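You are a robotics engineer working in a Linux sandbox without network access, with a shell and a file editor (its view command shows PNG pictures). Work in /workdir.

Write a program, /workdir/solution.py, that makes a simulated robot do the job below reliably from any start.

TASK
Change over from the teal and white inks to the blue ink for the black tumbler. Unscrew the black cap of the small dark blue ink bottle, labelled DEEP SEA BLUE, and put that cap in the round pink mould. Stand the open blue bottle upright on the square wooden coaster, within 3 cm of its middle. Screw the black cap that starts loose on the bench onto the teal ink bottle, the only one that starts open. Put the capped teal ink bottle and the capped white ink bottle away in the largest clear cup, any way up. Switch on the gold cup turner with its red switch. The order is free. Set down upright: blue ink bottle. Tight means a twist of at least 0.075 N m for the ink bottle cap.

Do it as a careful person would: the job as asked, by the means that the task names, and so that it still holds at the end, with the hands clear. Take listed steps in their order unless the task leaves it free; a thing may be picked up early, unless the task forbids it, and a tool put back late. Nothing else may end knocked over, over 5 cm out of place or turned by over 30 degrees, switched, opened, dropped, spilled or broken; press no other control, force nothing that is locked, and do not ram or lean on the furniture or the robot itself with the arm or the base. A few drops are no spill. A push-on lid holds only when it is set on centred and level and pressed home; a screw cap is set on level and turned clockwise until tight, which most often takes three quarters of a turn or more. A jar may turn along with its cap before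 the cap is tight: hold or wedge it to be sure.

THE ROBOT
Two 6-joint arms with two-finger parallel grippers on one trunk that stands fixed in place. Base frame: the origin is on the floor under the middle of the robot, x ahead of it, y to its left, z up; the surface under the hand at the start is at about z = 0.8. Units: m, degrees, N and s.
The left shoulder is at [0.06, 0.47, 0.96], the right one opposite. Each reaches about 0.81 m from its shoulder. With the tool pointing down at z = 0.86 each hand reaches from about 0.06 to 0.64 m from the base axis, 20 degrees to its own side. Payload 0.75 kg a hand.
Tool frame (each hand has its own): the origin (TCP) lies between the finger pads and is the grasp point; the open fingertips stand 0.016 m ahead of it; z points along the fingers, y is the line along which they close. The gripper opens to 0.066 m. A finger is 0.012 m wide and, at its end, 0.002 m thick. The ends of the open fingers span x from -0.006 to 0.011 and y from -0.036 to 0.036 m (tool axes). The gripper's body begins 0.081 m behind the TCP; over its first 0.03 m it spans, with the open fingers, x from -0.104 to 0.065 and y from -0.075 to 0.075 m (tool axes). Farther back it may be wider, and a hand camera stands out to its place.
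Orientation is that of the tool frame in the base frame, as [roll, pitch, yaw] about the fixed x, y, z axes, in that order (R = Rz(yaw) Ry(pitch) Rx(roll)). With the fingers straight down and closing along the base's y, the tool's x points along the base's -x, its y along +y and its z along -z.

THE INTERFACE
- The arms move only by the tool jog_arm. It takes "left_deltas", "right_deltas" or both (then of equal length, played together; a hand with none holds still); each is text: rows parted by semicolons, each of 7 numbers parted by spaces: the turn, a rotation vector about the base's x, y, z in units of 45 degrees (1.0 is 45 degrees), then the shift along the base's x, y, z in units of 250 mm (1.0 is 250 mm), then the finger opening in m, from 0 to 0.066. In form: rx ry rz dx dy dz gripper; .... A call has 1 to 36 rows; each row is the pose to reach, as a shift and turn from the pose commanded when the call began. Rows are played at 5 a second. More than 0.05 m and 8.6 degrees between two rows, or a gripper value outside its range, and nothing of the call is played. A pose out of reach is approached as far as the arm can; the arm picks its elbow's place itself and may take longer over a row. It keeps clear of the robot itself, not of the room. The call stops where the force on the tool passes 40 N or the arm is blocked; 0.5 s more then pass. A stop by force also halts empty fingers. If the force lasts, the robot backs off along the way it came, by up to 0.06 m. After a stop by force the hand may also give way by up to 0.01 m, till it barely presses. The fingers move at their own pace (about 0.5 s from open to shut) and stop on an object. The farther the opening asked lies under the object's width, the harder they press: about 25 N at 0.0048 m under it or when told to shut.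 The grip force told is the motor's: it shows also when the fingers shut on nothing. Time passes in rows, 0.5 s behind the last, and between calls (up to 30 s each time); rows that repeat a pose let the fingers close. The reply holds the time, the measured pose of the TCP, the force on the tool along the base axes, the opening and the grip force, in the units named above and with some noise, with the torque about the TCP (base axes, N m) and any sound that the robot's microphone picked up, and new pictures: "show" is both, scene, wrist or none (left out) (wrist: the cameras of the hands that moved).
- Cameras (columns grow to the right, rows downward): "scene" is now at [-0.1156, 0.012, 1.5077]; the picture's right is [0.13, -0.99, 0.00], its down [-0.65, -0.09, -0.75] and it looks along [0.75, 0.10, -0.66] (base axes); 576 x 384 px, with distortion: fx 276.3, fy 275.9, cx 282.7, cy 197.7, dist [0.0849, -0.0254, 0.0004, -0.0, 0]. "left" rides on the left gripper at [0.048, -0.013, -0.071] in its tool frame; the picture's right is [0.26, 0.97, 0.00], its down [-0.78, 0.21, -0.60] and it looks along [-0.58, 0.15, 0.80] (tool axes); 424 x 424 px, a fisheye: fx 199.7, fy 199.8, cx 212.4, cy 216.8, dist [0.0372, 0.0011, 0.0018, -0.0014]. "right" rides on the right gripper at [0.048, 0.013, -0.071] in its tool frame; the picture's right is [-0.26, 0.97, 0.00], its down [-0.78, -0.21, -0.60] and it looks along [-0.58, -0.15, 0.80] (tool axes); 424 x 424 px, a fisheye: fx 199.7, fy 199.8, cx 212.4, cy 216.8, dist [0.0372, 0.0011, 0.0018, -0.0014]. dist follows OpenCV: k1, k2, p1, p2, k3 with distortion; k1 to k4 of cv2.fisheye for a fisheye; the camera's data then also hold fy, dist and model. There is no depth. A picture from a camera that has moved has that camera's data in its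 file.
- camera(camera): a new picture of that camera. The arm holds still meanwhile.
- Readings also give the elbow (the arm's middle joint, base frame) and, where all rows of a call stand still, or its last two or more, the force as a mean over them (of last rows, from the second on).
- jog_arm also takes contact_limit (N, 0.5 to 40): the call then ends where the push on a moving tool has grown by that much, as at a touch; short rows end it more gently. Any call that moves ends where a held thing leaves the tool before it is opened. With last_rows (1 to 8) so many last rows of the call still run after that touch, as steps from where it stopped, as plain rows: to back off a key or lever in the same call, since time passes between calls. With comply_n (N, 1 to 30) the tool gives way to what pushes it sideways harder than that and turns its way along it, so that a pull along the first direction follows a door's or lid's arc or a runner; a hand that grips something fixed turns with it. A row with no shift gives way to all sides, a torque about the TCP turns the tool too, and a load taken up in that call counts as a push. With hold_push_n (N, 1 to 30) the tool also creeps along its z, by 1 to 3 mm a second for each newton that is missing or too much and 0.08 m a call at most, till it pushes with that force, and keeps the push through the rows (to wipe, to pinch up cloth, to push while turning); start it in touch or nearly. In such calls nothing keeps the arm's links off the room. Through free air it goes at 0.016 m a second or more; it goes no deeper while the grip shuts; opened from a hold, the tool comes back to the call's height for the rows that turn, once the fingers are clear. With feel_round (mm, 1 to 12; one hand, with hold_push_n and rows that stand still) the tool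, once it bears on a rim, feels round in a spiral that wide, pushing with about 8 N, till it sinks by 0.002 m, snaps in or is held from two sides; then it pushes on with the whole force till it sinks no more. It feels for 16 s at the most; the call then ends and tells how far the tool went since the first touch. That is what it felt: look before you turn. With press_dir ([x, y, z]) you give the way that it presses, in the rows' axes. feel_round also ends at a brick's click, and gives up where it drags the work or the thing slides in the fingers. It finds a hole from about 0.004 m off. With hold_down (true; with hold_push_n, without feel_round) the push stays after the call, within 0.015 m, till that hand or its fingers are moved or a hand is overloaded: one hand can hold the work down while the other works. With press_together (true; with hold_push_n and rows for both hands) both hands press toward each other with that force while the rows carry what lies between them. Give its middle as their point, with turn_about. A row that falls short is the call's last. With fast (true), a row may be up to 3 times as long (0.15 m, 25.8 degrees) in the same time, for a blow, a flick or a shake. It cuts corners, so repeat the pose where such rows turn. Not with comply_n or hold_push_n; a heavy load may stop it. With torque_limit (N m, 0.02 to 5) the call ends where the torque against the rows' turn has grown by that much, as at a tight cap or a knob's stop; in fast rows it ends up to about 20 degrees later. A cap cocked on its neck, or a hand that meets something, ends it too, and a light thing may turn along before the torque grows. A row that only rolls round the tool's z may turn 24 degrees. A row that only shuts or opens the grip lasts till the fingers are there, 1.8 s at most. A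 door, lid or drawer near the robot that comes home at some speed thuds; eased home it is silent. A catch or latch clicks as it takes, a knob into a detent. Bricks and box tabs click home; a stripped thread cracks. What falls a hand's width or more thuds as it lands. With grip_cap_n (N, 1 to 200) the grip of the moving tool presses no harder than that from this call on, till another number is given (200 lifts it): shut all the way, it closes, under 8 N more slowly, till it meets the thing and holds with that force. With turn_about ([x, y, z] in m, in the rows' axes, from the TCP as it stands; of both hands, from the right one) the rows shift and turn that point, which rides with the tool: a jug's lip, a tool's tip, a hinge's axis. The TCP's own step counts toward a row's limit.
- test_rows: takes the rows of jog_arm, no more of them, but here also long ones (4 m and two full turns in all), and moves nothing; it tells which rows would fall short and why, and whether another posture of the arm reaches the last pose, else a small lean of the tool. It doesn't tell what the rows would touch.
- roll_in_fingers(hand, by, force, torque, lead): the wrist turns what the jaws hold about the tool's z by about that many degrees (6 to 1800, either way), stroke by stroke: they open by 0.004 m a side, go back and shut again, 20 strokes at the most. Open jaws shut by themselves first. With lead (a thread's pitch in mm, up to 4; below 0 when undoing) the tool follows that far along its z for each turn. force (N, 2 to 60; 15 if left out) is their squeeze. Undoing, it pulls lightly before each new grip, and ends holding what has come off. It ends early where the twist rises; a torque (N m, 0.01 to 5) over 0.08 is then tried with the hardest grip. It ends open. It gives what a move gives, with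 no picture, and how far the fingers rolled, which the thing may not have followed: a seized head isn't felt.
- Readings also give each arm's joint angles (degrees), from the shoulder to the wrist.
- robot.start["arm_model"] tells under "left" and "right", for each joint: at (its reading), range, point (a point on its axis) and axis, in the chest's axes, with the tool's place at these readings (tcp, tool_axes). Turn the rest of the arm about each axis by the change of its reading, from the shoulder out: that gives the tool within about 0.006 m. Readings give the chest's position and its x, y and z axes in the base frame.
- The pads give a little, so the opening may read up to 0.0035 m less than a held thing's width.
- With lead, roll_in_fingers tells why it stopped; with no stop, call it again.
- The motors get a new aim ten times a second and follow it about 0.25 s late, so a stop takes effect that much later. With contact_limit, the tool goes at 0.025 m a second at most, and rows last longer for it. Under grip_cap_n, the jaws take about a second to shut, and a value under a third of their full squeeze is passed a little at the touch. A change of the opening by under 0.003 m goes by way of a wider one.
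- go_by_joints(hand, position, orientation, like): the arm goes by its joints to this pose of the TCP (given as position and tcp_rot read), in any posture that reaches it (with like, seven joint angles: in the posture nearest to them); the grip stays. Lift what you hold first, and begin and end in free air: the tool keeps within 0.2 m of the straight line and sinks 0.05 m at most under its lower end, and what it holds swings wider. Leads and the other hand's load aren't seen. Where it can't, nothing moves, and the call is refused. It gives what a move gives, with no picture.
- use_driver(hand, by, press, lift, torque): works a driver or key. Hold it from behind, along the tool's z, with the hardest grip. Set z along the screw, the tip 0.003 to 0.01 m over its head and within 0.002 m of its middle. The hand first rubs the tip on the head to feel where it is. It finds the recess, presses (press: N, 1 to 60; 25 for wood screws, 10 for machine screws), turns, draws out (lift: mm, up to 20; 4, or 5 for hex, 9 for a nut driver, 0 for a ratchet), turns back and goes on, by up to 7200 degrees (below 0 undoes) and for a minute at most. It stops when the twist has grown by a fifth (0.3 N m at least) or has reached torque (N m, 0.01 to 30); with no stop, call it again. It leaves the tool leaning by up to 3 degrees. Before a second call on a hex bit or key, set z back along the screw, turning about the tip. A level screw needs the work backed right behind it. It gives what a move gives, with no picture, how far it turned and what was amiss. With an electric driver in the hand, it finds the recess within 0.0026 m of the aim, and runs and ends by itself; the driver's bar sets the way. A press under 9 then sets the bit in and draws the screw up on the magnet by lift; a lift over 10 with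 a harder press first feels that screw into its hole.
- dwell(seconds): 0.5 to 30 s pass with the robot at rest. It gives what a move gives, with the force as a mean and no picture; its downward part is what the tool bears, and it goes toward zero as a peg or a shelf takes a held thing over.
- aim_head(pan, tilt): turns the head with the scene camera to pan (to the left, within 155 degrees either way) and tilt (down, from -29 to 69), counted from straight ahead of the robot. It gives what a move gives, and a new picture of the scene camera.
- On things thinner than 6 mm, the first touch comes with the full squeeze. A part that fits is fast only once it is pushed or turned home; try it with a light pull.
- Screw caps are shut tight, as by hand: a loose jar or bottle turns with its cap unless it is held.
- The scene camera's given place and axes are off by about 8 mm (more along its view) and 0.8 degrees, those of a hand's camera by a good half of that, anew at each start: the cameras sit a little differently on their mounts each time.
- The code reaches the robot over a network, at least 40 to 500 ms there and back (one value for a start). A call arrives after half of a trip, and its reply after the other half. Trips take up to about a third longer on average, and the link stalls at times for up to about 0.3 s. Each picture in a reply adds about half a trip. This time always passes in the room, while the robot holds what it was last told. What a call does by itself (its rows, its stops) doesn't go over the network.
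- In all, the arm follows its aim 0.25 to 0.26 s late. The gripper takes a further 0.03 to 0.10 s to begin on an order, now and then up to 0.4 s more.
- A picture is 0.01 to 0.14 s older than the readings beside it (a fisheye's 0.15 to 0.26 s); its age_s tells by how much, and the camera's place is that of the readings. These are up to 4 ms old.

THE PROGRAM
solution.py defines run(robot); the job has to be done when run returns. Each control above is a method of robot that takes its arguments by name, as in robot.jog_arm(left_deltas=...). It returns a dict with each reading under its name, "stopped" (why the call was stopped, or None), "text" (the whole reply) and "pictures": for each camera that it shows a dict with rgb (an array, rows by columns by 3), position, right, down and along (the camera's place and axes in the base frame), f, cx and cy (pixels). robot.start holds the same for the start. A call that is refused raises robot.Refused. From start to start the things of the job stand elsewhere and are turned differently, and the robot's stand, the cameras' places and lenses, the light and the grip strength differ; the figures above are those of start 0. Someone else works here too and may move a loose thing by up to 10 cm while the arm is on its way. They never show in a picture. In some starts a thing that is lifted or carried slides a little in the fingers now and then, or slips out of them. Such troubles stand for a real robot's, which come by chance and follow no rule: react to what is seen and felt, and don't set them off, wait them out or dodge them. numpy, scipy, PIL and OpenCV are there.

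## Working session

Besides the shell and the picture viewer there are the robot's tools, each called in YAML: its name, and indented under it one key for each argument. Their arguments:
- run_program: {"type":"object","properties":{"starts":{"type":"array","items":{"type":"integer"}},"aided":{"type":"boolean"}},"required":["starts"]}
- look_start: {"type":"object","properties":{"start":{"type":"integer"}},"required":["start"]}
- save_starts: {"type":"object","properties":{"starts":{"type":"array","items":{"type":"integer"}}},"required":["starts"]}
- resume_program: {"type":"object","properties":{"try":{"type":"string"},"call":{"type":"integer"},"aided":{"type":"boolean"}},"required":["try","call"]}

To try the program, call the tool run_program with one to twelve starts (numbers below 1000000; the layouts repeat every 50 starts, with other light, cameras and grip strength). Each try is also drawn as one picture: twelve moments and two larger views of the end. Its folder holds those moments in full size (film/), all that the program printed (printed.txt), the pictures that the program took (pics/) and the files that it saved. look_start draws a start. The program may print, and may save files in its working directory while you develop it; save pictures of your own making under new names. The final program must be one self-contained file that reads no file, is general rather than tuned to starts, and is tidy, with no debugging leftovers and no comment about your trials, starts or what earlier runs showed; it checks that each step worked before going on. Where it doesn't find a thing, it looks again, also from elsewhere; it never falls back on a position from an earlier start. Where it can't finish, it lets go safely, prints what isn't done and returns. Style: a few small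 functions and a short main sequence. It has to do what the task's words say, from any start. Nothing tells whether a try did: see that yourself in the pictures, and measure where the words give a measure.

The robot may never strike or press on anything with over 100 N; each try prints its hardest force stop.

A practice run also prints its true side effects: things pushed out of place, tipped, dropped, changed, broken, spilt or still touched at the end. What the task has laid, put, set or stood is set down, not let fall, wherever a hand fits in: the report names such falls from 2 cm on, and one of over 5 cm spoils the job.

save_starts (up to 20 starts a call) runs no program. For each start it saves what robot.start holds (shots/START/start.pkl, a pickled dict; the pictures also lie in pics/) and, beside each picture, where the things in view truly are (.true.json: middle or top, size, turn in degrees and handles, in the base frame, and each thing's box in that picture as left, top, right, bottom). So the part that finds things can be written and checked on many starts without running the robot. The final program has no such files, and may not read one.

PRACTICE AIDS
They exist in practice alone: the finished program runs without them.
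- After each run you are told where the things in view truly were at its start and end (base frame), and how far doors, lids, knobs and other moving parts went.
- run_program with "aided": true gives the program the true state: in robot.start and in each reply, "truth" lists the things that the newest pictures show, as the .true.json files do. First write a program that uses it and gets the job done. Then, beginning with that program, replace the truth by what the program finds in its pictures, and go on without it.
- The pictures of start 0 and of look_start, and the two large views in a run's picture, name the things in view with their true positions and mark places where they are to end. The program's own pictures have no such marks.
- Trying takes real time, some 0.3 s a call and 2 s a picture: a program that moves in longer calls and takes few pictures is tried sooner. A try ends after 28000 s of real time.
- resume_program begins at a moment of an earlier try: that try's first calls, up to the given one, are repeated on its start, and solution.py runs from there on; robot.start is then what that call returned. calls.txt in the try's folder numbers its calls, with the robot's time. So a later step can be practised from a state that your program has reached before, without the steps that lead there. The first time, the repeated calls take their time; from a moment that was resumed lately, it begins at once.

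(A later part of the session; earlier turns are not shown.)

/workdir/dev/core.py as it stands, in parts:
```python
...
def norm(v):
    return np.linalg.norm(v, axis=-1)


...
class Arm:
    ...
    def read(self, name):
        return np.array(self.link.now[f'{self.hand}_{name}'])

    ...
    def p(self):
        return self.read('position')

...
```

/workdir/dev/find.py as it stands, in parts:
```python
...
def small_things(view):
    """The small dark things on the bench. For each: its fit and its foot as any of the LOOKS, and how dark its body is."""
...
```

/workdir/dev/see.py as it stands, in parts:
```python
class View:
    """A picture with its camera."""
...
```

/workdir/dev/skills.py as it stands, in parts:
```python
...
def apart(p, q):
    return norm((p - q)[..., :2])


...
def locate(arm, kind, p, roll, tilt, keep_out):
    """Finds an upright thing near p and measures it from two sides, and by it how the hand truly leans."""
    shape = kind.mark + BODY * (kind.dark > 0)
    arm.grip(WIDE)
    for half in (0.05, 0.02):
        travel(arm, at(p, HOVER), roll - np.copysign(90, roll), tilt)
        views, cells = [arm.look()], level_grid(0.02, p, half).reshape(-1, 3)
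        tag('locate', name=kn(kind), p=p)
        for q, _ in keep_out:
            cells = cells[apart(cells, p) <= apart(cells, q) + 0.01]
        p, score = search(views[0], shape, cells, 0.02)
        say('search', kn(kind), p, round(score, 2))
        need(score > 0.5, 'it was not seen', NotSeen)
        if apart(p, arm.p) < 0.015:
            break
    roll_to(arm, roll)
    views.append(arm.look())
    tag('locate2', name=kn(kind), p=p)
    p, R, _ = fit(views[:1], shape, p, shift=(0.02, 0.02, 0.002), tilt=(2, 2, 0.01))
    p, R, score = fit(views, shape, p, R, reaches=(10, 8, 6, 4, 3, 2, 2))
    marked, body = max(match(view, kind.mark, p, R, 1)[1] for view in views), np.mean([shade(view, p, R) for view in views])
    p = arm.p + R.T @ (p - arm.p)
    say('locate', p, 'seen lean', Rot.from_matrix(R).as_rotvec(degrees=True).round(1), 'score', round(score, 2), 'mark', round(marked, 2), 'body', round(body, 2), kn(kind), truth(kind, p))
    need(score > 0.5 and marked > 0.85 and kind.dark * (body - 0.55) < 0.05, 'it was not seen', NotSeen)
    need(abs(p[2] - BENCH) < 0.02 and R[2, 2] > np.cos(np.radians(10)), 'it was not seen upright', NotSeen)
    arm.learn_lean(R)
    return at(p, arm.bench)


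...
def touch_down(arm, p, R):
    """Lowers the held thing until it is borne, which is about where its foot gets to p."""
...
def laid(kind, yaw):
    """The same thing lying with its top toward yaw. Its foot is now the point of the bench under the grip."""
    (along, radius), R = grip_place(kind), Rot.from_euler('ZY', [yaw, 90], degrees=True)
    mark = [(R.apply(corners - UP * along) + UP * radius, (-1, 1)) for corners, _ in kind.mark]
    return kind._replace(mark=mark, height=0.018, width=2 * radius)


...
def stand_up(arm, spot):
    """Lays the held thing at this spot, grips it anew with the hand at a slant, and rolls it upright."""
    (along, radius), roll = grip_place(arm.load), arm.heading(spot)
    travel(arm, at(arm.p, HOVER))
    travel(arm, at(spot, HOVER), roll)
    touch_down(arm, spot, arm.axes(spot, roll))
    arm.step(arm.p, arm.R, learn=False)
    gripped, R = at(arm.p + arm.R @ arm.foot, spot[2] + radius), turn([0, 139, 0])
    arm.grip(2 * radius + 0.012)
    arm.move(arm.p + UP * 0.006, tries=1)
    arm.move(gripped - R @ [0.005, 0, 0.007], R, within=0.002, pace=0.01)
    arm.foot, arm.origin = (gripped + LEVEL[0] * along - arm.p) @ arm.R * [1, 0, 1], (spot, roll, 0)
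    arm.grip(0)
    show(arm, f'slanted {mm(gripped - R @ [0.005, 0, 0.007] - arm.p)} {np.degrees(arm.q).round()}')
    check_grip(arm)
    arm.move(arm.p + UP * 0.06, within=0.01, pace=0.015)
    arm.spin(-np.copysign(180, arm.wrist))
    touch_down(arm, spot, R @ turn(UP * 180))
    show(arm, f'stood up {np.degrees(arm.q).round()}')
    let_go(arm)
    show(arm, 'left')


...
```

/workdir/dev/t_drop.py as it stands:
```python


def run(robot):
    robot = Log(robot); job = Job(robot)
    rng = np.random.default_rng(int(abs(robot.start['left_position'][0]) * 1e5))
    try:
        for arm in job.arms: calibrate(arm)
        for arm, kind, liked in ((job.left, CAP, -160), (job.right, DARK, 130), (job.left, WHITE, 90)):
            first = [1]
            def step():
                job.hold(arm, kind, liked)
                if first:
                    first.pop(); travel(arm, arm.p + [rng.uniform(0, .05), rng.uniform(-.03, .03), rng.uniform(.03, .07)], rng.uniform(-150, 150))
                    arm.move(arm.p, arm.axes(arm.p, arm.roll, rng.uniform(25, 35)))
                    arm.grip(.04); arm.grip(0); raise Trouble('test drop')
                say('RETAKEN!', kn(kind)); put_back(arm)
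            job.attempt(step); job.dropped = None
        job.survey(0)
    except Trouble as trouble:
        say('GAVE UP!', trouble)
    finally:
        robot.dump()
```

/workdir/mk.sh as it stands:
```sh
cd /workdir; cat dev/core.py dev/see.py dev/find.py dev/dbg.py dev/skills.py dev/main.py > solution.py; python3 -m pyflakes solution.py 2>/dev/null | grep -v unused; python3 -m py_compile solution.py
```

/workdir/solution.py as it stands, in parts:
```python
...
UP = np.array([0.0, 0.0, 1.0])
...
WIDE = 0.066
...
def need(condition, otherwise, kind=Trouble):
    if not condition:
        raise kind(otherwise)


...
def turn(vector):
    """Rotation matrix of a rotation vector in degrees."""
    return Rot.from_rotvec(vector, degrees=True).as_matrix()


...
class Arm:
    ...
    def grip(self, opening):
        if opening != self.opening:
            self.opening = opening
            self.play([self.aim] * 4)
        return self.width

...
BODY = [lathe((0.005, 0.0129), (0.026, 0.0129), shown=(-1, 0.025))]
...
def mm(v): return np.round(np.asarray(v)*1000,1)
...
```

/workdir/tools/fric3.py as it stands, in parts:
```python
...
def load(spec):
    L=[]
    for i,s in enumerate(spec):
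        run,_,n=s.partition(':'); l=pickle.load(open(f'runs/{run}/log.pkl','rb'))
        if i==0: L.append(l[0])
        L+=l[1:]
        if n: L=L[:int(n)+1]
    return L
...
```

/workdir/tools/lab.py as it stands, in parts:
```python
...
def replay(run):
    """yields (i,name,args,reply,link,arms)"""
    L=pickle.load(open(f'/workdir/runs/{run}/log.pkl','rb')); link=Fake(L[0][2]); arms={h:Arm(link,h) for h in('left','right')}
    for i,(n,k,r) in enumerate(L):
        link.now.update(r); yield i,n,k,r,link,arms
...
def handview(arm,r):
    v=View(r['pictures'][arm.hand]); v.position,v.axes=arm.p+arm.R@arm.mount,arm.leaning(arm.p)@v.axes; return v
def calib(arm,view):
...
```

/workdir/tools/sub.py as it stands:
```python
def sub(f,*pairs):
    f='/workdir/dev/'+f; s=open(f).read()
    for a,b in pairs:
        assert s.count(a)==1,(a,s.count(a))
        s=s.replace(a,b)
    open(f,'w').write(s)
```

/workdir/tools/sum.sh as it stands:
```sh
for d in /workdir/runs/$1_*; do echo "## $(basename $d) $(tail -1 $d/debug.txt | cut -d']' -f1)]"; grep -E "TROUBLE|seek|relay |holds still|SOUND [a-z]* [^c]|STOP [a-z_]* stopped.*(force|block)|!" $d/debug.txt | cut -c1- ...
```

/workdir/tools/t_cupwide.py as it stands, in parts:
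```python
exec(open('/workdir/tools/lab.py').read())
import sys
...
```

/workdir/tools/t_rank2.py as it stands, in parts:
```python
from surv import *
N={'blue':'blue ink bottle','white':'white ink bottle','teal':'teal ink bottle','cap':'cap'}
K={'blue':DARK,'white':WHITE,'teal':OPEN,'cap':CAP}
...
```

```bash
cd /workdir && grep -E "relay" runs/034_start16/debug.txt | cut -c1-200; cd tools; python3 - <<'E'
exec(open('/workdir/tools/lab.py').read())
for i,n,k,r,link,arms in replay('034_start16'):
    if k.get('tag')=='survey' and (i<10 or 225<i<260):
        v=View(r['pictures']['scene']); print(i,k['pan'])
        for f,ft,b in small_things(v): print('  ',np.round(f,1),np.round(ft[int(np.argmax(f))][:2],3),round(b,2))
        last=v
    if 240<i<275 and 'truth' in r:
        t=[t for t in r['truth'] if t['name']=='teal ink bottle']
        if t: print(i,n,t[0]['centre'],arms['left'].p.round(3))
E
```

```text
[257 419s] relay left 0.0 [0.3215 0.183  0.8   ] [0.27 0.01 0.8 ] True
[268 439s] relayed | tcp [0.271 0.009 0.928] roll 0 w 0.0333 Fz 0.1 Mz -0.02 | cap [0.268, 0.005, 0.817] tilt 0
2 0
   [40.7 56.1 37.9] [0.287 0.309] 0.33
   [29.7 22.1 16.8] [0.308 0.193] 0.09
   [26.7 31.1 20.7] [ 0.288 -0.037] 0.52
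   [29.9 34.2 37.8] [0.269 0.134] 0.32
   [ -9.8 -12.5   5.9] [ 0.254 -0.215] 0.38
5 0
   [40.3 55.6 37.8] [0.287 0.309] 0.32
   [29.8 22.  16.9] [0.308 0.193] 0.09
   [27.  31.4 20.9] [ 0.288 -0.037] 0.53
   [29.6 34.3 37.7] [0.27  0.134] 0.33
   [-9.4 -8.5  7.9] [ 0.259 -0.213] 0.36
236 5
   [37.1 50.6 35. ] [0.287 0.309] 0.31
   [27.1 18.5 14.8] [0.307 0.19 ] 0.1
   [29.1 32.4 35.1] [0.269 0.134] 0.43
   [22.6 41.5 38.9] [ 0.418 -0.259] 0.59
   [-14.8 -14.1   4.1] [ 0.253 -0.211] 0.34
241 camera [0.281, 0.123, 0.843] [0.273 0.137 0.93 ]
242 jog_arm [0.281, 0.123, 0.843] [0.315 0.18  0.929]
243 jog_arm [0.281, 0.123, 0.843] [0.316 0.182 0.931]
244 camera [0.281, 0.123, 0.843] [0.316 0.182 0.931]
245 jog_arm [0.281, 0.123, 0.843] [0.316 0.182 0.931]
246 camera [0.281, 0.123, 0.843] [0.316 0.182 0.931]
247 jog_arm [0.281, 0.123, 0.843] [0.316 0.182 0.931]
248 jog_arm [0.281, 0.123, 0.843] [0.324 0.182 0.854]
249 camera [0.281, 0.123, 0.843] [0.324 0.182 0.854]
250 jog_arm [0.281, 0.123, 0.843] [0.322 0.183 0.83 ]
251 camera [0.281, 0.123, 0.843] [0.322 0.183 0.83 ]
252 jog_arm [0.281, 0.123, 0.843] [0.323 0.182 0.824]
253 camera [0.281, 0.123, 0.843] [0.323 0.182 0.824]
254 jog_arm [0.281, 0.123, 0.843] [0.322 0.182 0.818]
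255 camera [0.281, 0.123, 0.843] [0.322 0.182 0.818]
256 jog_arm [0.281, 0.123, 0.843] [0.323 0.182 0.818]
257 camera [0.281, 0.123, 0.843] [0.323 0.182 0.818]
258 jog_arm [0.281, 0.123, 0.843] [0.324 0.181 0.833]
259 jog_arm [0.237, 0.06, 0.814] [0.269 0.011 0.833]
260 jog_arm [0.237, 0.06, 0.814] [0.27  0.01  0.831]
261 jog_arm [0.237, 0.06, 0.814] [0.27  0.008 0.83 ]
262 jog_arm [0.237, 0.06, 0.814] [0.271 0.007 0.819]
263 jog_arm [0.237, 0.06, 0.814] [0.271 0.008 0.82 ]
264 jog_arm [0.237, 0.06, 0.814] [0.271 0.008 0.82 ]
265 jog_arm [0.237, 0.06, 0.814] [0.272 0.008 0.855]
266 jog_arm [0.237, 0.06, 0.814] [0.272 0.008 0.932]
267 jog_arm [0.237, 0.06, 0.814] [0.271 0.009 0.928]
268 camera [0.237, 0.06, 0.814] [0.271 0.009 0.928]
269 jog_arm [0.237, 0.06, 0.814] [0.271 0.009 0.988]
270 jog_arm [0.237, 0.06, 0.814] [0.271 0.009 0.988]
271 go_by_joints [0.237, 0.06, 0.814] [0.305 0.469 1.115]
272 jog_arm [0.237, 0.06, 0.814] [0.304 0.469 1.114]
273 jog_arm [0.237, 0.06, 0.814] [0.304 0.47  1.115]
274 jog_arm [0.237, 0.06, 0.814] [0.303 0.47  1.115]
```

```bash
cd /workdir/tools; python3 - <<'E'
exec(open('/workdir/tools/lab.py').read())
out=[]
for d in sorted(glob.glob('/workdir/runs/02[7-9]_*')+glob.glob('/workdir/runs/032_*')):
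    seed=None
    for n,k,r in pickle.load(open(d+'/log.pkl','rb')):
        if k.get('tag')=='survey': seed=None
        if k.get('tag')=='locate' and seed is None: seed=k['p']
        if k.get('tag')=='locate2': out.append((round(float(norm((k['p']-seed)[:2])),3),k['name'],d[-11:])); seed=None
print(len(out),np.percentile([o[0] for o in out],[50,90,95]));print(sorted(out)[-16:])
E
```

```text
204 [0.012  0.0247 0.031 ]
[(0.027, 'white', '027_start26'), (0.029, 'dark', '/028_start7'), (0.03, 'white', '029_start58'), (0.03, 'white', '029_start64'), (0.031, 'open', '029_start58'), (0.031, 'open', '029_start64'), (0.032, 'cap', '029_start58'), (0.032, 'cap', '029_start64'), (0.035, 'white', '027_start21'), (0.041, 'open', '027_start26'), (0.046, 'open', '029_start51'), (0.047, 'open', '029_start51'), (0.062, 'dark', '027_start26'), (0.075, 'open', '029_start12'), (0.162, 'cap', '028_start29'), (0.163, 'cap', '028_start29')]
```

```bash
cd /workdir/tools && python3 - <<'E'
from sub import sub
sub('skills.py',("""    shape = kind.mark + BODY * (kind.dark > 0)
    arm.grip(WIDE)
    for half""","""    seed, shape = p, kind.mark + BODY * (kind.dark > 0)
    arm.grip(WIDE)
    for half"""),
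("        need(score > 0.5, 'it was not seen', NotSeen)\n        if apart","        need(score > 0.5 and apart(p, seed) < 0.05, 'it was not seen', NotSeen)\n        if apart"),
("Rot.from_euler('ZY', [yaw, 90], degrees=True)","Rot.from_euler('ZY', [yaw, 90 if kind.dark else 105], degrees=True)"),
("gripped - R @ [0.005, 0, 0.007], R, within=0.002, pace=0.01)","gripped - R @ [0.006, 0, 0.008], R, within=0.002, tries=2, pace=0.01)"),
("{mm(gripped - R @ [0.005, 0, 0.007] - arm.p)}","{mm(gripped - R @ [0.006, 0, 0.008] - arm.p)}"),
)
E
cd /workdir; sed -i 's/for arm, kind, liked in ((job.left, CAP, -160), (job.right, DARK, 130), (job.left, WHITE, 90)):/for arm, kind, liked in ((job.left, CAP, -160),) * 2:/' dev/t_drop.py; sh mk.sh; cat dev/t_drop.py >> solution.py
```

```text
(no output)
```

run_program:
  starts: [5,12,18]
  aided: true

```text
start 5: the program ran to its end; ended at 826 s after 524 calls; force stops 0; side effects: none; picture: runs/035_start5/film.png
truly, at the start (base frame, m): blue ink bottle middle [0.3, -0.15, 0.843], turned -90.0 degrees; coaster mould middle [0.281, -0.427, 0.807], turned -15.0 degrees; wooden coaster middle [0.338, -0.241, 0.806], turned -87.0 degrees; teal ink bottle middle [0.424, -0.134, 0.843], turned 148.0 degrees; large mixing cup middle [0.33, 0.274, 0.845], turned 4.0 degrees; white ink bottle middle [0.3, 0.2, 0.843], turned -90.0 degrees; turner switch middle [0.65, 0.204, 0.941], turned to -12.0 degrees (shut -12.0, open 12.0); ink bottle cap middle [0.3, -0.15, 0.873], turned -90.0 degrees; ink bottle cap middle [0.3, 0.2, 0.873], turned -90.0 degrees; ink bottle cap middle [0.32, 0.08, 0.817], turned -90.0 degrees
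truly, at the end (base frame, m): blue ink bottle middle [0.3, -0.15, 0.843], turned -90.0 degrees; coaster mould middle [0.281, -0.427, 0.807], turned -15.0 degrees; wooden coaster middle [0.338, -0.241, 0.806], turned -87.0 degrees; teal ink bottle middle [0.424, -0.134, 0.843], turned 148.0 degrees; large mixing cup middle [0.33, 0.274, 0.845], turned 4.0 degrees; white ink bottle middle [0.3, 0.2, 0.843], turned -90.0 degrees; turner switch middle [0.65, 0.204, 0.941], turned to -12.0 degrees (shut -12.0, open 12.0); ink bottle cap middle [0.3, 0.2, 0.873], turned -90.0 degrees; mixing cup middle [0.525, 0.405, 0.833], turned -108.0 degrees; ink bottle cap middle [0.596, -0.479, 0.873], turned -69.0 degrees; sponge middle [0.52, 0.56, 0.816]; ink bottle cap middle [0.597, -0.423, 0.873], turned -89.0 degrees; ink bottle cap middle [0.596, -0.529, 0.873], turned -91.0 degrees; mixing cup middle [0.515, 0.32, 0.833], turned -94.0 degrees; used cup middle [0.5, 0.675, 0.833], turned -110.0 degrees; ink bottle cap middle [0.3, -0.15, 0.873], turned -90.0 degrees
truly, parts that move: turner switch turns from -12 (shut) to 12 (open) degrees: -12 at the start, -12 to -12 on the way, -12 at the end; drive socket turns from 0 (shut) to 360 (open) degrees: 0 at the start, 0 to 0 on the way, 0 at the end
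step: test drop
step: it was not found
step: it was not found
step: it was not found
step: it was not found
step: it slid in the fingers
step: it was not found
step: it was not found
step: it was not found
step: it was not found
step: it was not found
step: it was not found
step: it was not found
step: it was not found

start 12: the program ran to its end; ended at 716 s after 432 calls; force stops 2, the hardest at 40 N; side effects: big cup was pushed out of place; picture: runs/035_start12/film.png
truly, at the start (base frame, m): blue ink bottle middle [0.35, -0.15, 0.843], turned -90.0 degrees; coaster mould middle [0.421, -0.404, 0.807], turned 128.0 degrees; wooden coaster middle [0.475, -0.199, 0.806], turned -11.0 degrees; teal ink bottle middle [0.45, -0.083, 0.843], turned -130.0 degrees; large mixing cup middle [0.438, 0.083, 0.845], turned -92.0 degrees; white ink bottle middle [0.35, 0.2, 0.843], turned -90.0 degrees; turner switch middle [0.7, 0.204, 0.941], turned to -12.0 degrees (shut -12.0, open 12.0); ink bottle cap middle [0.35, -0.15, 0.873], turned -90.0 degrees; ink bottle cap middle [0.35, 0.2, 0.873], turned -90.0 degrees; ink bottle cap middle [0.37, 0.08, 0.817], turned -90.0 degrees
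truly, at the end (base frame, m): blue ink bottle middle [0.35, -0.15, 0.843], turned -90.0 degrees; coaster mould middle [0.421, -0.404, 0.807], turned 128.0 degrees; wooden coaster middle [0.475, -0.199, 0.806], turned -11.0 degrees; teal ink bottle middle [0.45, -0.083, 0.843], turned -130.0 degrees; large mixing cup middle [0.504, 0.052, 0.845], turned -88.0 degrees; white ink bottle middle [0.35, 0.198, 0.843], turned -93.0 degrees; turner switch middle [0.7, 0.204, 0.941], turned to -12.0 degrees (shut -12.0, open 12.0); ink bottle cap middle [0.35, 0.198, 0.873], turned -93.0 degrees; mixing cup middle [0.575, 0.405, 0.833], turned -108.0 degrees; ink bottle cap middle [0.35, -0.15, 0.873], turned -90.0 degrees; sponge middle [0.57, 0.56, 0.816]; mixing cup middle [0.565, 0.32, 0.833], turned -94.0 degrees; ink bottle cap middle [0.645, -0.479, 0.873], turned -69.0 degrees; ink bottle cap middle [0.647, -0.423, 0.873], turned -89.0 degrees; ink bottle cap middle [0.646, -0.529, 0.873], turned -91.0 degrees; used cup middle [0.55, 0.675, 0.833], turned -110.0 degrees
truly, parts that move: turner switch turns from -12 (shut) to 12 (open) degrees: -12 at the start, -12 to -12 on the way, -12 at the end; drive socket turns from 0 (shut) to 360 (open) degrees: 0 at the start, 0 to 0 on the way, 0 at the end
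step: test drop
step: it was not found
step: test drop
step: stopped in row 11 (left hand): the force on the tool passed its limit at 40 N (the readings are from after the stop); the commanded pose is now the measured one
step: it was not found
step: stopped in row 11 (left hand): the force on the tool passed its limit at 40 N (the readings are from after the stop); the commanded pose is now the measured one
step: it was not found

start 18: the program ran to its end; ended at 411 s after 275 calls; force stops 0; side effects: none; picture: runs/035_start18/film.png
truly, at the start (base frame, m): blue ink bottle middle [0.35, -0.1, 0.843], turned -90.0 degrees; coaster mould middle [0.361, -0.283, 0.807], turned 81.0 degrees; wooden coaster middle [0.491, -0.188, 0.806], turned 172.0 degrees; teal ink bottle middle [0.491, -0.061, 0.843], turned -89.0 degrees; large mixing cup middle [0.491, 0.154, 0.845], turned 111.0 degrees; white ink bottle middle [0.35, 0.25, 0.843], turned -90.0 degrees; turner switch middle [0.7, 0.254, 0.941], turned to -12.0 degrees (shut -12.0, open 12.0); ink bottle cap middle [0.35, 0.25, 0.873], turned -90.0 degrees; ink bottle cap middle [0.37, 0.13, 0.817], turned -90.0 degrees; ink bottle cap middle [0.35, -0.1, 0.873], turned -90.0 degrees; ink bottle cap middle [0.646, -0.479, 0.873], turned -91.0 degrees
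truly, at the end (base frame, m): blue ink bottle middle [0.35, -0.1, 0.843], turned -90.0 degrees; coaster mould middle [0.361, -0.283, 0.807], turned 81.0 degrees; wooden coaster middle [0.491, -0.188, 0.806], turned 172.0 degrees; teal ink bottle middle [0.491, -0.061, 0.843], turned -89.0 degrees; large mixing cup middle [0.491, 0.154, 0.845], turned 111.0 degrees; white ink bottle middle [0.35, 0.249, 0.843], turned -91.0 degrees; turner switch middle [0.7, 0.254, 0.941], turned to -12.0 degrees (shut -12.0, open 12.0); ink bottle cap middle [0.35, 0.249, 0.873], turned -91.0 degrees; mixing cup middle [0.575, 0.455, 0.833], turned -108.0 degrees; mixing cup middle [0.565, 0.37, 0.833], turned -94.0 degrees; sponge middle [0.57, 0.61, 0.816]; ink bottle cap middle [0.646, -0.479, 0.873], turned -91.0 degrees
truly, parts that move: turner switch turns from -12 (shut) to 12 (open) degrees: -12 at the start, -12 to -12 on the way, -12 at the end; drive socket turns from 0 (shut) to 360 (open) degrees: 0 at the start, 0 to 0 on the way, 0 at the end
step: test drop
step: it was not found
step: test drop
step: it was not found
```

```bash
cd /workdir && for s in 5 12 18; do echo "#### $s"; grep -E "TROUBLE (it slid|stop|test)|strays|spot|slanted|stood|left \||RETAKEN|taken|then .*(cap|cup)" runs/035_start$s/debug.txt | cut -c1-165 | head -24; done
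```

```text
#### 5
[25 35s] taken | tcp [0.321 0.084 0.823] roll -160 w 0.0209 Fz 1.4 Mz 0.03 | cap [0.32, 0.08, 0.817] tilt 0
[32 50s] TROUBLE test drop
[73 113s] strays [[0.345, 0.217, 0.8], [0.341, -0.166, 0.8], [0.434, -0.14, 0.8], [0.52, 0.33, 0.8], [0.286, -0.379, 0.8]]
[101 153s] taken | tcp [0.377 0.024 0.819] roll 166 w 0.0201 Fz 0.8 Mz -0.03 | cap [0.385, 0.013, 0.811] tilt 103
[101 153s] spot [0.31   0.08   0.8009]
[115 181s] slanted [ 1.1 -1.   2.8] [ 73.  30. 107. -58.  47. 116.] | tcp [0.309 0.08  0.819] roll -58 w 0.0193 Fz -0.4 Mz -0.1 | cap [0.306, 0.064, 0.82] tilt 103
[120 190s] stood up [ 74.  29. 107. -57.  49. -65.] | tcp [0.304 0.08  0.831] roll 122 w 0.0193 Fz 5.4 Mz 0.14 | cap [0.302, 0.062, 0.833] tilt 18
[128 203s] left | tcp [0.299 0.087 0.924] roll 125 w 0.0321 Fz -1.2 Mz 0.01 | cap [0.259, 0.08, 0.809] tilt 105
[155 250s] then | tcp [ 0.342 -0.166  0.93 ] roll -90 w 0.0657 Fz -1.8 Mz -0.05 | blue  [0.3, -0.15, 0.843] tilt 0 yaw -90 cap [0, 0, 30] tilt 0 rel 0
[160 258s] strays [[0.345, 0.216, 0.8], [0.344, -0.168, 0.8]]
[187 295s] taken | tcp [0.268 0.08  0.82 ] roll -35 w 0.0209 Fz -0.2 Mz 0.07 | cap [0.259, 0.079, 0.81] tilt 105
[187 295s] spot [0.31   0.02   0.8014]
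[200 320s] slanted [0.3 0.1 0.3] [ 75.  38.  90. -52.  53. 109.] | tcp [0.31  0.02  0.822] roll -61 w 0.0208 Fz 0.1 Mz -0.26 | cap [0.296, 0.003, 0.812] tilt 103
[205 328s] stood up [ 76.  37.  91. -51.  54. -72.] | tcp [0.302 0.019 0.831] roll 118 w 0.0205 Fz 5.2 Mz 0.35 | cap [0.312, 0.003, 0.845] tilt 16
[213 342s] left | tcp [0.298 0.024 0.926] roll 121 w 0.0336 Fz -4.4 Mz -0.01 | cap [0.251, 0.032, 0.809] tilt 105
[250 403s] strays [[0.344, 0.215, 0.8], [0.345, -0.165, 0.8], [0.433, -0.14, 0.8]]
[277 442s] taken | tcp [0.26  0.041 0.821] roll -97 w 0.02 Fz 0.7 Mz -0.03 | cap [0.251, 0.03, 0.812] tilt 107
[277 442s] spot [0.29   0.12   0.8016]
[290 467s] slanted [1.  0.5 0.6] [ 74.  25. 117. -62.  45. 123.] | tcp [0.289 0.118 0.821] roll -57 w 0.0206 Fz -0.1 Mz 0.23 | cap [0.278, 0.1, 0.812] tilt 101
[295 475s] stood up [ 76.  22. 118. -61.  47. -58.] | tcp [0.281 0.12  0.833] roll 122 w 0.0206 Fz 4.8 Mz 0.31 | cap [0.29, 0.103, 0.841] tilt 16
[303 489s] left | tcp [0.278 0.124 0.929] roll 125 w 0.0338 Fz 1.7 Mz -0.07 |
[329 534s] then | tcp [ 0.345 -0.167  0.928] roll -90 w 0.0657 Fz -2.5 Mz -0.01 | blue  [0.3, -0.15, 0.843] tilt 0 yaw -90 cap [0, 0, 30] tilt 0 rel 0
[334 542s] strays [[0.346, 0.214, 0.8], [0.344, -0.168, 0.8]]
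[361 580s] taken | tcp [0.243 0.092 0.82 ] roll -75 w 0.0207 Fz -0.1 Mz 0.05 | cap [0.232, 0.085, 0.811] tilt 101
#### 12
[25 35s] taken | tcp [0.372 0.077 0.819] roll -50 w 0.0208 Fz 0.4 Mz 0.02 | cap [0.37, 0.081, 0.817] tilt 0
[32 48s] TROUBLE test drop
[33 48s] then | tcp [0.409 0.063 0.872] roll -87 w 0.0 Fz -3.9 Mz -0.08 | cap [0.388, 0.103, 0.809] tilt 105
[57 84s] strays [[0.406, 0.222, 0.8], [0.411, -0.169, 0.8]]
[86 124s] taken | tcp [0.396 0.091 0.818] roll 15 w 0.0207 Fz 1.2 Mz 0.02 | cap [0.389, 0.103, 0.809] tilt 105
[86 124s] spot [0.33   0.04   0.7989]
[100 151s] slanted [-0.4  2.3 -6.2] [ 72.  36.  94. -55.  50. 109.] | tcp [0.331 0.036 0.826] roll -58 w 0.0201 Fz 5.9 Mz 0.18 | cap [0.319, 0.05, 0.809] tilt 106
[105 160s] stood up [ 73.  34.  96. -53.  51. -71.] | tcp [0.318 0.042 0.831] roll 121 w 0.0201 Fz 5.1 Mz 0.31 | cap [0.332, 0.061, 0.834] tilt 34
[112 172s] left | tcp [0.316 0.045 0.924] roll 123 w 0.0333 Fz 1.5 Mz 0.03 | cap [0.322, 0.058, 0.817] tilt 0
[137 211s] taken | tcp [0.323 0.056 0.817] roll -160 w 0.0207 Fz -0.2 Mz 0.04 | cap [0.323, 0.058, 0.817] tilt 0
[137 211s] RETAKEN! cap
[165 257s] taken | tcp [0.325 0.054 0.819] roll -160 w 0.0209 Fz -0.4 Mz -0.04 | cap [0.323, 0.058, 0.817] tilt 0
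[172 270s] TROUBLE test drop
[192 303s] TROUBLE stopped in row 11 (left hand): the force on the tool passed its limit at 40 N (the readings are from after the stop); the commanded pose is now th
[193 303s] then | tcp [0.44  0.052 0.901] roll -1 w 0.0371 Fz 9.2 Mz -0.01 | cap [0.427, 0.058, 0.809] tilt 105
[219 343s] strays [[0.409, 0.219, 0.8], [0.411, -0.168, 0.8]]
[273 429s] taken | tcp [0.42  0.063 0.817] roll 169 w 0.02 Fz 0.6 Mz -0.03 | cap [0.428, 0.059, 0.812] tilt 108
[273 429s] spot [0.43  0.16  0.799]
[287 458s] slanted [-1.1  1.7 -4.3] [ 52.  28. 111. -69.  34. 110.] | tcp [0.43  0.158 0.824] roll -40 w 0.0173 Fz 4.9 Mz -0.29 | cap [0.41, 0.173, 0.812] tilt 108
[291 469s] TROUBLE stopped in row 11 (left hand): the force on the tool passed its limit at 40 N (the readings are from after the stop); the commanded pose is now th
[292 469s] then | tcp [0.426 0.149 0.847] roll 141 w 0.0173 Fz 2.0 Mz -0.21 | cap [0.438, 0.17, 0.861] tilt 29
[327 530s] strays [[0.412, -0.168, 0.8], [0.41, 0.217, 0.8]]
[374 615s] taken | tcp [0.413 0.142 0.816] roll -26 w 0.0206 Fz 0.5 Mz 0.01 | cap [0.402, 0.146, 0.81] tilt 105
[374 615s] spot [0.33   0.12   0.7985]
#### 18
[25 31s] taken | tcp [0.37  0.132 0.815] roll -160 w 0.0209 Fz 1.6 Mz 0.02 | cap [0.37, 0.13, 0.817] tilt 0
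[32 45s] TROUBLE test drop
[52 74s] then | tcp [0.391 0.275 0.929] roll -70 w 0.0657 Fz -3.4 Mz 0.02 | white [0.35, 0.25, 0.843] tilt 0 yaw -90 cap [0, 0, 30] tilt 0 rel 0
[58 81s] strays [[0.396, 0.273, 0.8], [0.388, -0.101, 0.8], [0.347, -0.313, 0.8]]
[83 115s] taken | tcp [0.411 0.071 0.816] roll -170 w 0.0209 Fz 0.3 Mz -0.05 | cap [0.416, 0.061, 0.809] tilt 104
[83 115s] spot [0.35   0.16   0.7988]
[98 143s] slanted [ 0.3  1.  -0.5] [ 63.  23. 121. -70.  38. 122.] | tcp [0.348 0.158 0.82 ] roll -48 w 0.0208 Fz 1.1 Mz -0.17 | cap [0.338, 0.162, 0.812] tilt 102
[103 152s] stood up [ 64.  22. 122. -70.  39. -57.] | tcp [0.34 0.16 0.82] roll 132 w 0.0208 Fz 5.4 Mz 0.26 | cap [0.348, 0.162, 0.827] tilt 23
[110 163s] left | tcp [0.338 0.163 0.928] roll 134 w 0.0336 Fz 1.3 Mz 0.01 | cap [0.34, 0.165, 0.817] tilt 0
[133 196s] taken | tcp [0.34  0.167 0.816] roll -160 w 0.0211 Fz 0.0 Mz -0.02 | cap [0.34, 0.165, 0.818] tilt 0
[133 196s] RETAKEN! cap
[161 238s] taken | tcp [0.341 0.166 0.817] roll -159 w 0.0211 Fz 0.1 Mz 0.08 | cap [0.341, 0.165, 0.818] tilt 0
[168 252s] TROUBLE test drop
[169 252s] then | tcp [0.355 0.186 0.872] roll 48 w 0.0 Fz -0.3 Mz -0.01 | cap [0.322, 0.212, 0.809] tilt 105
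[188 278s] then | tcp [0.389 0.274 0.929] roll -70 w 0.0662 Fz 0.6 Mz -0.01 | white [0.35, 0.25, 0.843] tilt 0 yaw -90 cap [0, 0, 30] tilt 0 rel 0
[194 285s] strays [[0.396, 0.273, 0.8], [0.393, -0.102, 0.8]]
[219 317s] taken | tcp [0.332 0.206 0.818] roll -10 w 0.0212 Fz 3.4 Mz 0.08 | cap [0.323, 0.213, 0.81] tilt 105
[219 317s] spot [0.35   0.12   0.8001]
[232 341s] slanted [-0.4  0.5  1.3] [ 65.  27. 112. -64.  41. 116.] | tcp [0.351 0.119 0.819] roll -50 w 0.0204 Fz -0.1 Mz -0.26 | cap [0.338, 0.122, 0.811] tilt 100
[237 352s] stood up [ 67.  28. 113. -67.  41. -59.] | tcp [0.344 0.116 0.814] roll 128 w 0.0204 Fz 15.8 Mz 0.21 | cap [0.353, 0.12, 0.824] tilt 19
[243 361s] left | tcp [0.344 0.119 0.931] roll 128 w 0.0337 Fz -1.3 Mz -0.01 | cap [0.344, 0.119, 0.817] tilt 0
[266 394s] taken | tcp [0.346 0.12  0.815] roll -160 w 0.0206 Fz -0.3 Mz 0.02 | cap [0.345, 0.119, 0.817] tilt 0
[266 394s] RETAKEN! cap
```

```bash
cd /workdir/tools && python3 - <<'E'
from sub import sub
sub('skills.py',("turn([0, 139, 0])","turn([0, 180 - 48, 0])"),("touch_down(arm, spot, R @ turn(UP * 180))","touch_down(arm, spot, turn([0, 180 - 35, 0]) @ turn(UP * 180))"))
E
cd /workdir; sed -i 's/for arm, kind, liked in ((job.left, CAP, -160),) \* 2:/for arm, kind, liked in ((job.left, CAP, -160), (job.right, DARK, 130), (job.left, WHITE, 90)):/' dev/t_drop.py; sh mk.sh; cat dev/t_drop.py >> solution.py
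```

```text
(no output)
```

run_program:
  starts: [5,1,7]
  aided: true

```text
start 5: the program ran to its end; ended at 1136 s after 675 calls; force stops 0; side effects: ink deep sea blue tipped; ink deep sea blue is still touched; ink deep sea blue was dropped, not set down; picture: runs/036_start5/film.png
truly, at the start (base frame, m): blue ink bottle middle [0.3, -0.15, 0.843], turned -90.0 degrees; coaster mould middle [0.281, -0.427, 0.807], turned -15.0 degrees; wooden coaster middle [0.338, -0.241, 0.806], turned -87.0 degrees; teal ink bottle middle [0.424, -0.134, 0.843], turned 148.0 degrees; large mixing cup middle [0.33, 0.274, 0.845], turned 4.0 degrees; white ink bottle middle [0.3, 0.2, 0.843], turned -90.0 degrees; turner switch middle [0.65, 0.204, 0.941], turned to -12.0 degrees (shut -12.0, open 12.0); ink bottle cap middle [0.3, -0.15, 0.873], turned -90.0 degrees; ink bottle cap middle [0.3, 0.2, 0.873], turned -90.0 degrees; ink bottle cap middle [0.32, 0.08, 0.817], turned -90.0 degrees
truly, at the end (base frame, m): blue ink bottle middle [0.188, -0.247, 0.805], turned -166.0 degrees; coaster mould middle [0.281, -0.427, 0.807], turned -15.0 degrees; wooden coaster middle [0.338, -0.241, 0.806], turned -87.0 degrees; teal ink bottle middle [0.424, -0.134, 0.843], turned 148.0 degrees; large mixing cup middle [0.332, 0.277, 0.845], turned 5.0 degrees; white ink bottle middle [0.316, 0.063, 0.843], turned 85.0 degrees; turner switch middle [0.65, 0.204, 0.941], turned to -12.0 degrees (shut -12.0, open 12.0); mixing cup middle [0.525, 0.405, 0.833], turned -108.0 degrees; sponge middle [0.52, 0.56, 0.816]; ink bottle cap middle [0.596, -0.479, 0.873], turned -69.0 degrees; mixing cup middle [0.515, 0.32, 0.833], turned -94.0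 degrees; ink bottle cap middle [0.187, -0.277, 0.802], turned -166.0 degrees; ink bottle cap middle [0.596, -0.529, 0.873], turned -91.0 degrees; ink bottle cap middle [0.597, -0.423, 0.873], turned -89.0 degrees; used cup middle [0.5, 0.675, 0.833], turned -110.0 degrees; orange ink bottle middle [0.596, -0.479, 0.843], turned -69.0 degrees
truly, parts that move: turner switch turns from -12 (shut) to 12 (open) degrees: -12 at the start, -12 to -12 on the way, -12 at the end; drive socket turns from 0 (shut) to 360 (open) degrees: 0 at the start, 0 to 0 on the way, 0 at the end
step: test drop
step: it was not found
step: test drop
step: it was not found
step: it was not found
step: it was not found
step: it was not found
step: it was not found
step: it was not found
step: test drop
step: it was not found

start 1: the program ran to its end; ended at 1418 s after 920 calls; force stops 0; side effects: none; picture: runs/036_start1/film.png
truly, at the start (base frame, m): blue ink bottle middle [0.3, -0.1, 0.843], turned -90.0 degrees; coaster mould middle [0.306, -0.224, 0.807], turned 2.0 degrees; wooden coaster middle [0.448, -0.167, 0.806], turned 90.0 degrees; teal ink bottle middle [0.362, -0.01, 0.843], turned 66.0 degrees; large mixing cup middle [0.413, 0.185, 0.845], turned 74.0 degrees; white ink bottle middle [0.3, 0.25, 0.843], turned -90.0 degrees; turner switch middle [0.65, 0.254, 0.941], turned to -12.0 degrees (shut -12.0, open 12.0); ink bottle cap middle [0.3, 0.25, 0.873], turned -90.0 degrees; ink bottle cap middle [0.32, 0.13, 0.817], turned -90.0 degrees; ink bottle cap middle [0.596, -0.479, 0.873], turned -91.0 degrees; ink bottle cap middle [0.596, -0.429, 0.873], turned -69.0 degrees; ink bottle cap middle [0.597, -0.373, 0.873], turned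 -89.0 degrees; mixing cup middle [0.515, 0.37, 0.833], turned -94.0 degrees; ink bottle cap middle [0.3, -0.1, 0.873], turned -90.0 degrees; yellow ink bottle middle [0.596, -0.479, 0.843], turned -91.0 degrees; orange ink bottle middle [0.596, -0.429, 0.843], turned -69.0 degrees
truly, at the end (base frame, m): blue ink bottle middle [0.278, -0.069, 0.843], turned 70.0 degrees; coaster mould middle [0.306, -0.224, 0.807], turned 2.0 degrees; wooden coaster middle [0.448, -0.167, 0.806], turned 90.0 degrees; teal ink bottle middle [0.362, -0.01, 0.843], turned 66.0 degrees; large mixing cup middle [0.432, 0.197, 0.845], turned 77.0 degrees; white ink bottle middle [0.271, -0.028, 0.814], turned -115.0 degrees; turner switch middle [0.65, 0.254, 0.941], turned to -12.0 degrees (shut -12.0, open 12.0); mixing cup middle [0.525, 0.455, 0.833], turned -108.0 degrees; mixing cup middle [0.515, 0.37, 0.833], turned -94.0 degrees; ink bottle cap middle [0.596, -0.479, 0.873], turned -91.0 degrees; ink bottle cap middle [0.596, -0.429, 0.873], turned -69.0 degrees; sponge middle [0.52, 0.61, 0.816]; ink bottle cap middle [0.597, -0.373, 0.873], turned -89.0 degrees; yellow ink bottle middle [0.596, -0.479, 0.843], turned -91.0 degrees; orange ink bottle middle [0.596, -0.429, 0.843], turned -69.0 degrees; red ink bottle middle [0.597, -0.373, 0.843], turned -89.0 degrees
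truly, parts that move: turner switch turns from -12 (shut) to 12 (open) degrees: -12 at the start, -12 to -12 on the way, -12 at the end; drive socket turns from 0 (shut) to 360 (open) degrees: 0 at the start, 0 to 0 on the way, 0 at the end
step: test drop
step: it was not found
step: it slid in the fingers
step: it was not found
step: it slid in the fingers
step: it was not found
step: it slid in the fingers
step: test drop
step: it was not found
step: test drop
step: it was not found
step: it was not found
step: it was not found
step: it was not found
step: it was not found
step: it was not found

start 7: the program ran to its end; ended at 574 s after 378 calls; force stops 0; side effects: none; picture: runs/036_start7/film.png
truly, at the start (base frame, m): blue ink bottle middle [0.35, -0.1, 0.843], turned -90.0 degrees; coaster mould middle [0.344, -0.287, 0.807], turned 3.0 degrees; wooden coaster middle [0.483, -0.137, 0.806], turned -118.0 degrees; teal ink bottle middle [0.473, 0.063, 0.843], turned 167.0 degrees; large mixing cup middle [0.455, 0.376, 0.845], turned -30.0 degrees; white ink bottle middle [0.35, 0.25, 0.843], turned -90.0 degrees; turner switch middle [0.7, 0.254, 0.941], turned to -12.0 degrees (shut -12.0, open 12.0); ink bottle cap middle [0.35, 0.25, 0.873], turned -90.0 degrees; ink bottle cap middle [0.37, 0.13, 0.817], turned -90.0 degrees
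truly, at the end (base frame, m): blue ink bottle middle [0.349, -0.069, 0.843], turned 90.0 degrees; coaster mould middle [0.344, -0.288, 0.807], turned 4.0 degrees; wooden coaster middle [0.485, -0.138, 0.806], turned -116.0 degrees; teal ink bottle middle [0.473, 0.063, 0.843], turned 167.0 degrees; large mixing cup middle [0.455, 0.376, 0.845], turned -30.0 degrees; white ink bottle middle [0.31, 0.155, 0.843], turned -115.0 degrees; turner switch middle [0.7, 0.254, 0.941], turned to -12.0 degrees (shut -12.0, open 12.0); mixing cup middle [0.575, 0.455, 0.833], turned -108.0 degrees; mixing cup middle [0.565, 0.37, 0.833], turned -94.0 degrees; ink bottle cap middle [0.31, 0.155, 0.873], turned -115.0 degrees; ink bottle cap middle [0.357, 0.212, 0.817], turned 17.0 degrees; sponge middle [0.57, 0.61, 0.816]; ink bottle cap middle [0.646, -0.479, 0.873], turned -91.0 degrees; ink bottle cap middle [0.646, -0.429, 0.873], turned -69.0 degrees; ink bottle cap middle [0.647, -0.373, 0.873], turned -89.0 degrees
truly, parts that move: turner switch turns from -12 (shut) to 12 (open) degrees: -12 at the start, -12 to -12 on the way, -12 at the end; drive socket turns from 0 (shut) to 360 (open) degrees: 0 at the start, 0 to 0 on the way, 0 at the end
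step: test drop
step: test drop
step: it was not found
step: test drop
step: it was not found
```

```bash
cd /workdir && for s in 5 1 7; do echo "#### $s"; grep -E "TROUBLE (it slid|stop)|slanted|stood|left \||RETAKEN" runs/036_start$s/debug.txt | sed -E 's/\[ *-?[0-9]+\. +[-0-9. ]+\] \|//; s/ yaw.*//' | cut -c1-150 | head -16; done
```

```text
#### 5
[127 202s] slanted [-0.2  1.2  0.5]  tcp [0.291 0.055 0.822] roll -61 w 0.0204 Fz -0.7 Mz 0.15 | cap [0.28, 0.036, 0.81] tilt 104
[132 211s] stood up  tcp [0.282 0.062 0.818] roll 118 w 0.0203 Fz 5.5 Mz 0.3 | cap [0.294, 0.046, 0.825] tilt 17
[140 224s] left | tcp [0.279 0.068 0.926] roll 120 w 0.0334 Fz 1.1 Mz -0.04 | cap [0.285, 0.045, 0.817] tilt 0
[167 266s] RETAKEN! cap
[631 1065s] slanted [-1.3  0.1 -2.8]  tcp [0.31  0.08  0.826] roll -58 w 0.026 Fz 3.5 Mz 0.29 | white [0.298, 0.061, 0.813] tilt 91
[636 1075s] stood up  tcp [0.303 0.08  0.835] roll 122 w 0.0261 Fz 11.1 Mz -0.2 | white [0.316, 0.064, 0.843] tilt 2
[642 1086s] left | tcp [0.3  0.08 0.93] roll 123 w 0.0389 Fz -1.6 Mz -0.02 | white [0.315, 0.064, 0.843] tilt 0
[666 1120s] RETAKEN! white
#### 1
[105 158s] slanted [-2.6 -0.3 -1.6]  tcp [0.29  0.14  0.826] roll -55 w 0.0 Fz 2.9 Mz 0.0 | cap [0.279, 0.146, 0.81] tilt 102
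[105 158s] TROUBLE it slid in the fingers
[176 267s] slanted [-1.6 -0.4 -1. ]  tcp [0.288 0.062 0.825] roll -61 w 0.0 Fz 1.7 Mz 0.05 | cap [0.276, 0.071, 0.81] tilt 104
[176 267s] TROUBLE it slid in the fingers
[248 378s] slanted [-1.2  1.3 -1.4]  tcp [0.29  0.157 0.827] roll -54 w 0.0003 Fz 1.8 Mz 0.23 | cap [0.278, 0.174, 0.809] tilt 105
[248 378s] TROUBLE it slid in the fingers
[359 546s] slanted [ 1.2 -1.6 -3.7]  tcp [ 0.287 -0.079  0.824] roll 60 w 0.0259 Fz 3.9 Mz -0.18 | blue  [0.281, -0.077, 0.813] tilt 91
[364 556s] stood up  tcp [ 0.286 -0.076  0.848] roll -120 w 0.0259 Fz 24.7 Mz -0.32 | blue  [0.285, -0.073, 0.844] tilt 12
[370 566s] left | tcp [ 0.289 -0.076  0.93 ] roll -121 w 0.0389 Fz 1.0 Mz -0.01 | blue  [0.279, -0.068, 0.843] tilt 0
[396 602s] RETAKEN! dark
#### 7
[62 86s] RETAKEN! cap
[186 280s] slanted [ 0.2 -0.6  0.7]  tcp [ 0.348 -0.079  0.82 ] roll 54 w 0.0269 Fz 0.5 Mz 0.19 | blue  [0.34, -0.069, 0.814] tilt 91
[191 290s] stood up  tcp [ 0.347 -0.078  0.838] roll -126 w 0.0268 Fz 9.2 Mz 0.2 | blue  [0.353, -0.068, 0.844] tilt 5
[197 301s] left | tcp [ 0.347 -0.078  0.931] roll -126 w 0.0398 Fz -4.3 Mz -0.01 | blue  [0.349, -0.068, 0.843] tilt 0
[223 337s] RETAKEN! dark
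[333 502s] slanted [1.4 0.9 0.5]  tcp [0.308 0.157 0.823] roll -52 w 0.0263 Fz -0.5 Mz -0.11 | white [0.301, 0.156, 0.814] tilt 91
[338 512s] stood up  tcp [0.307 0.157 0.839] roll 128 w 0.0263 Fz 13.3 Mz 0.37 | white [0.315, 0.156, 0.844] tilt 8
[344 522s] left | tcp [0.307 0.159 0.929] roll 128 w 0.0391 Fz -2.2 Mz 0.02 | white [0.31, 0.156, 0.843] tilt 0
[369 558s] RETAKEN! white
```

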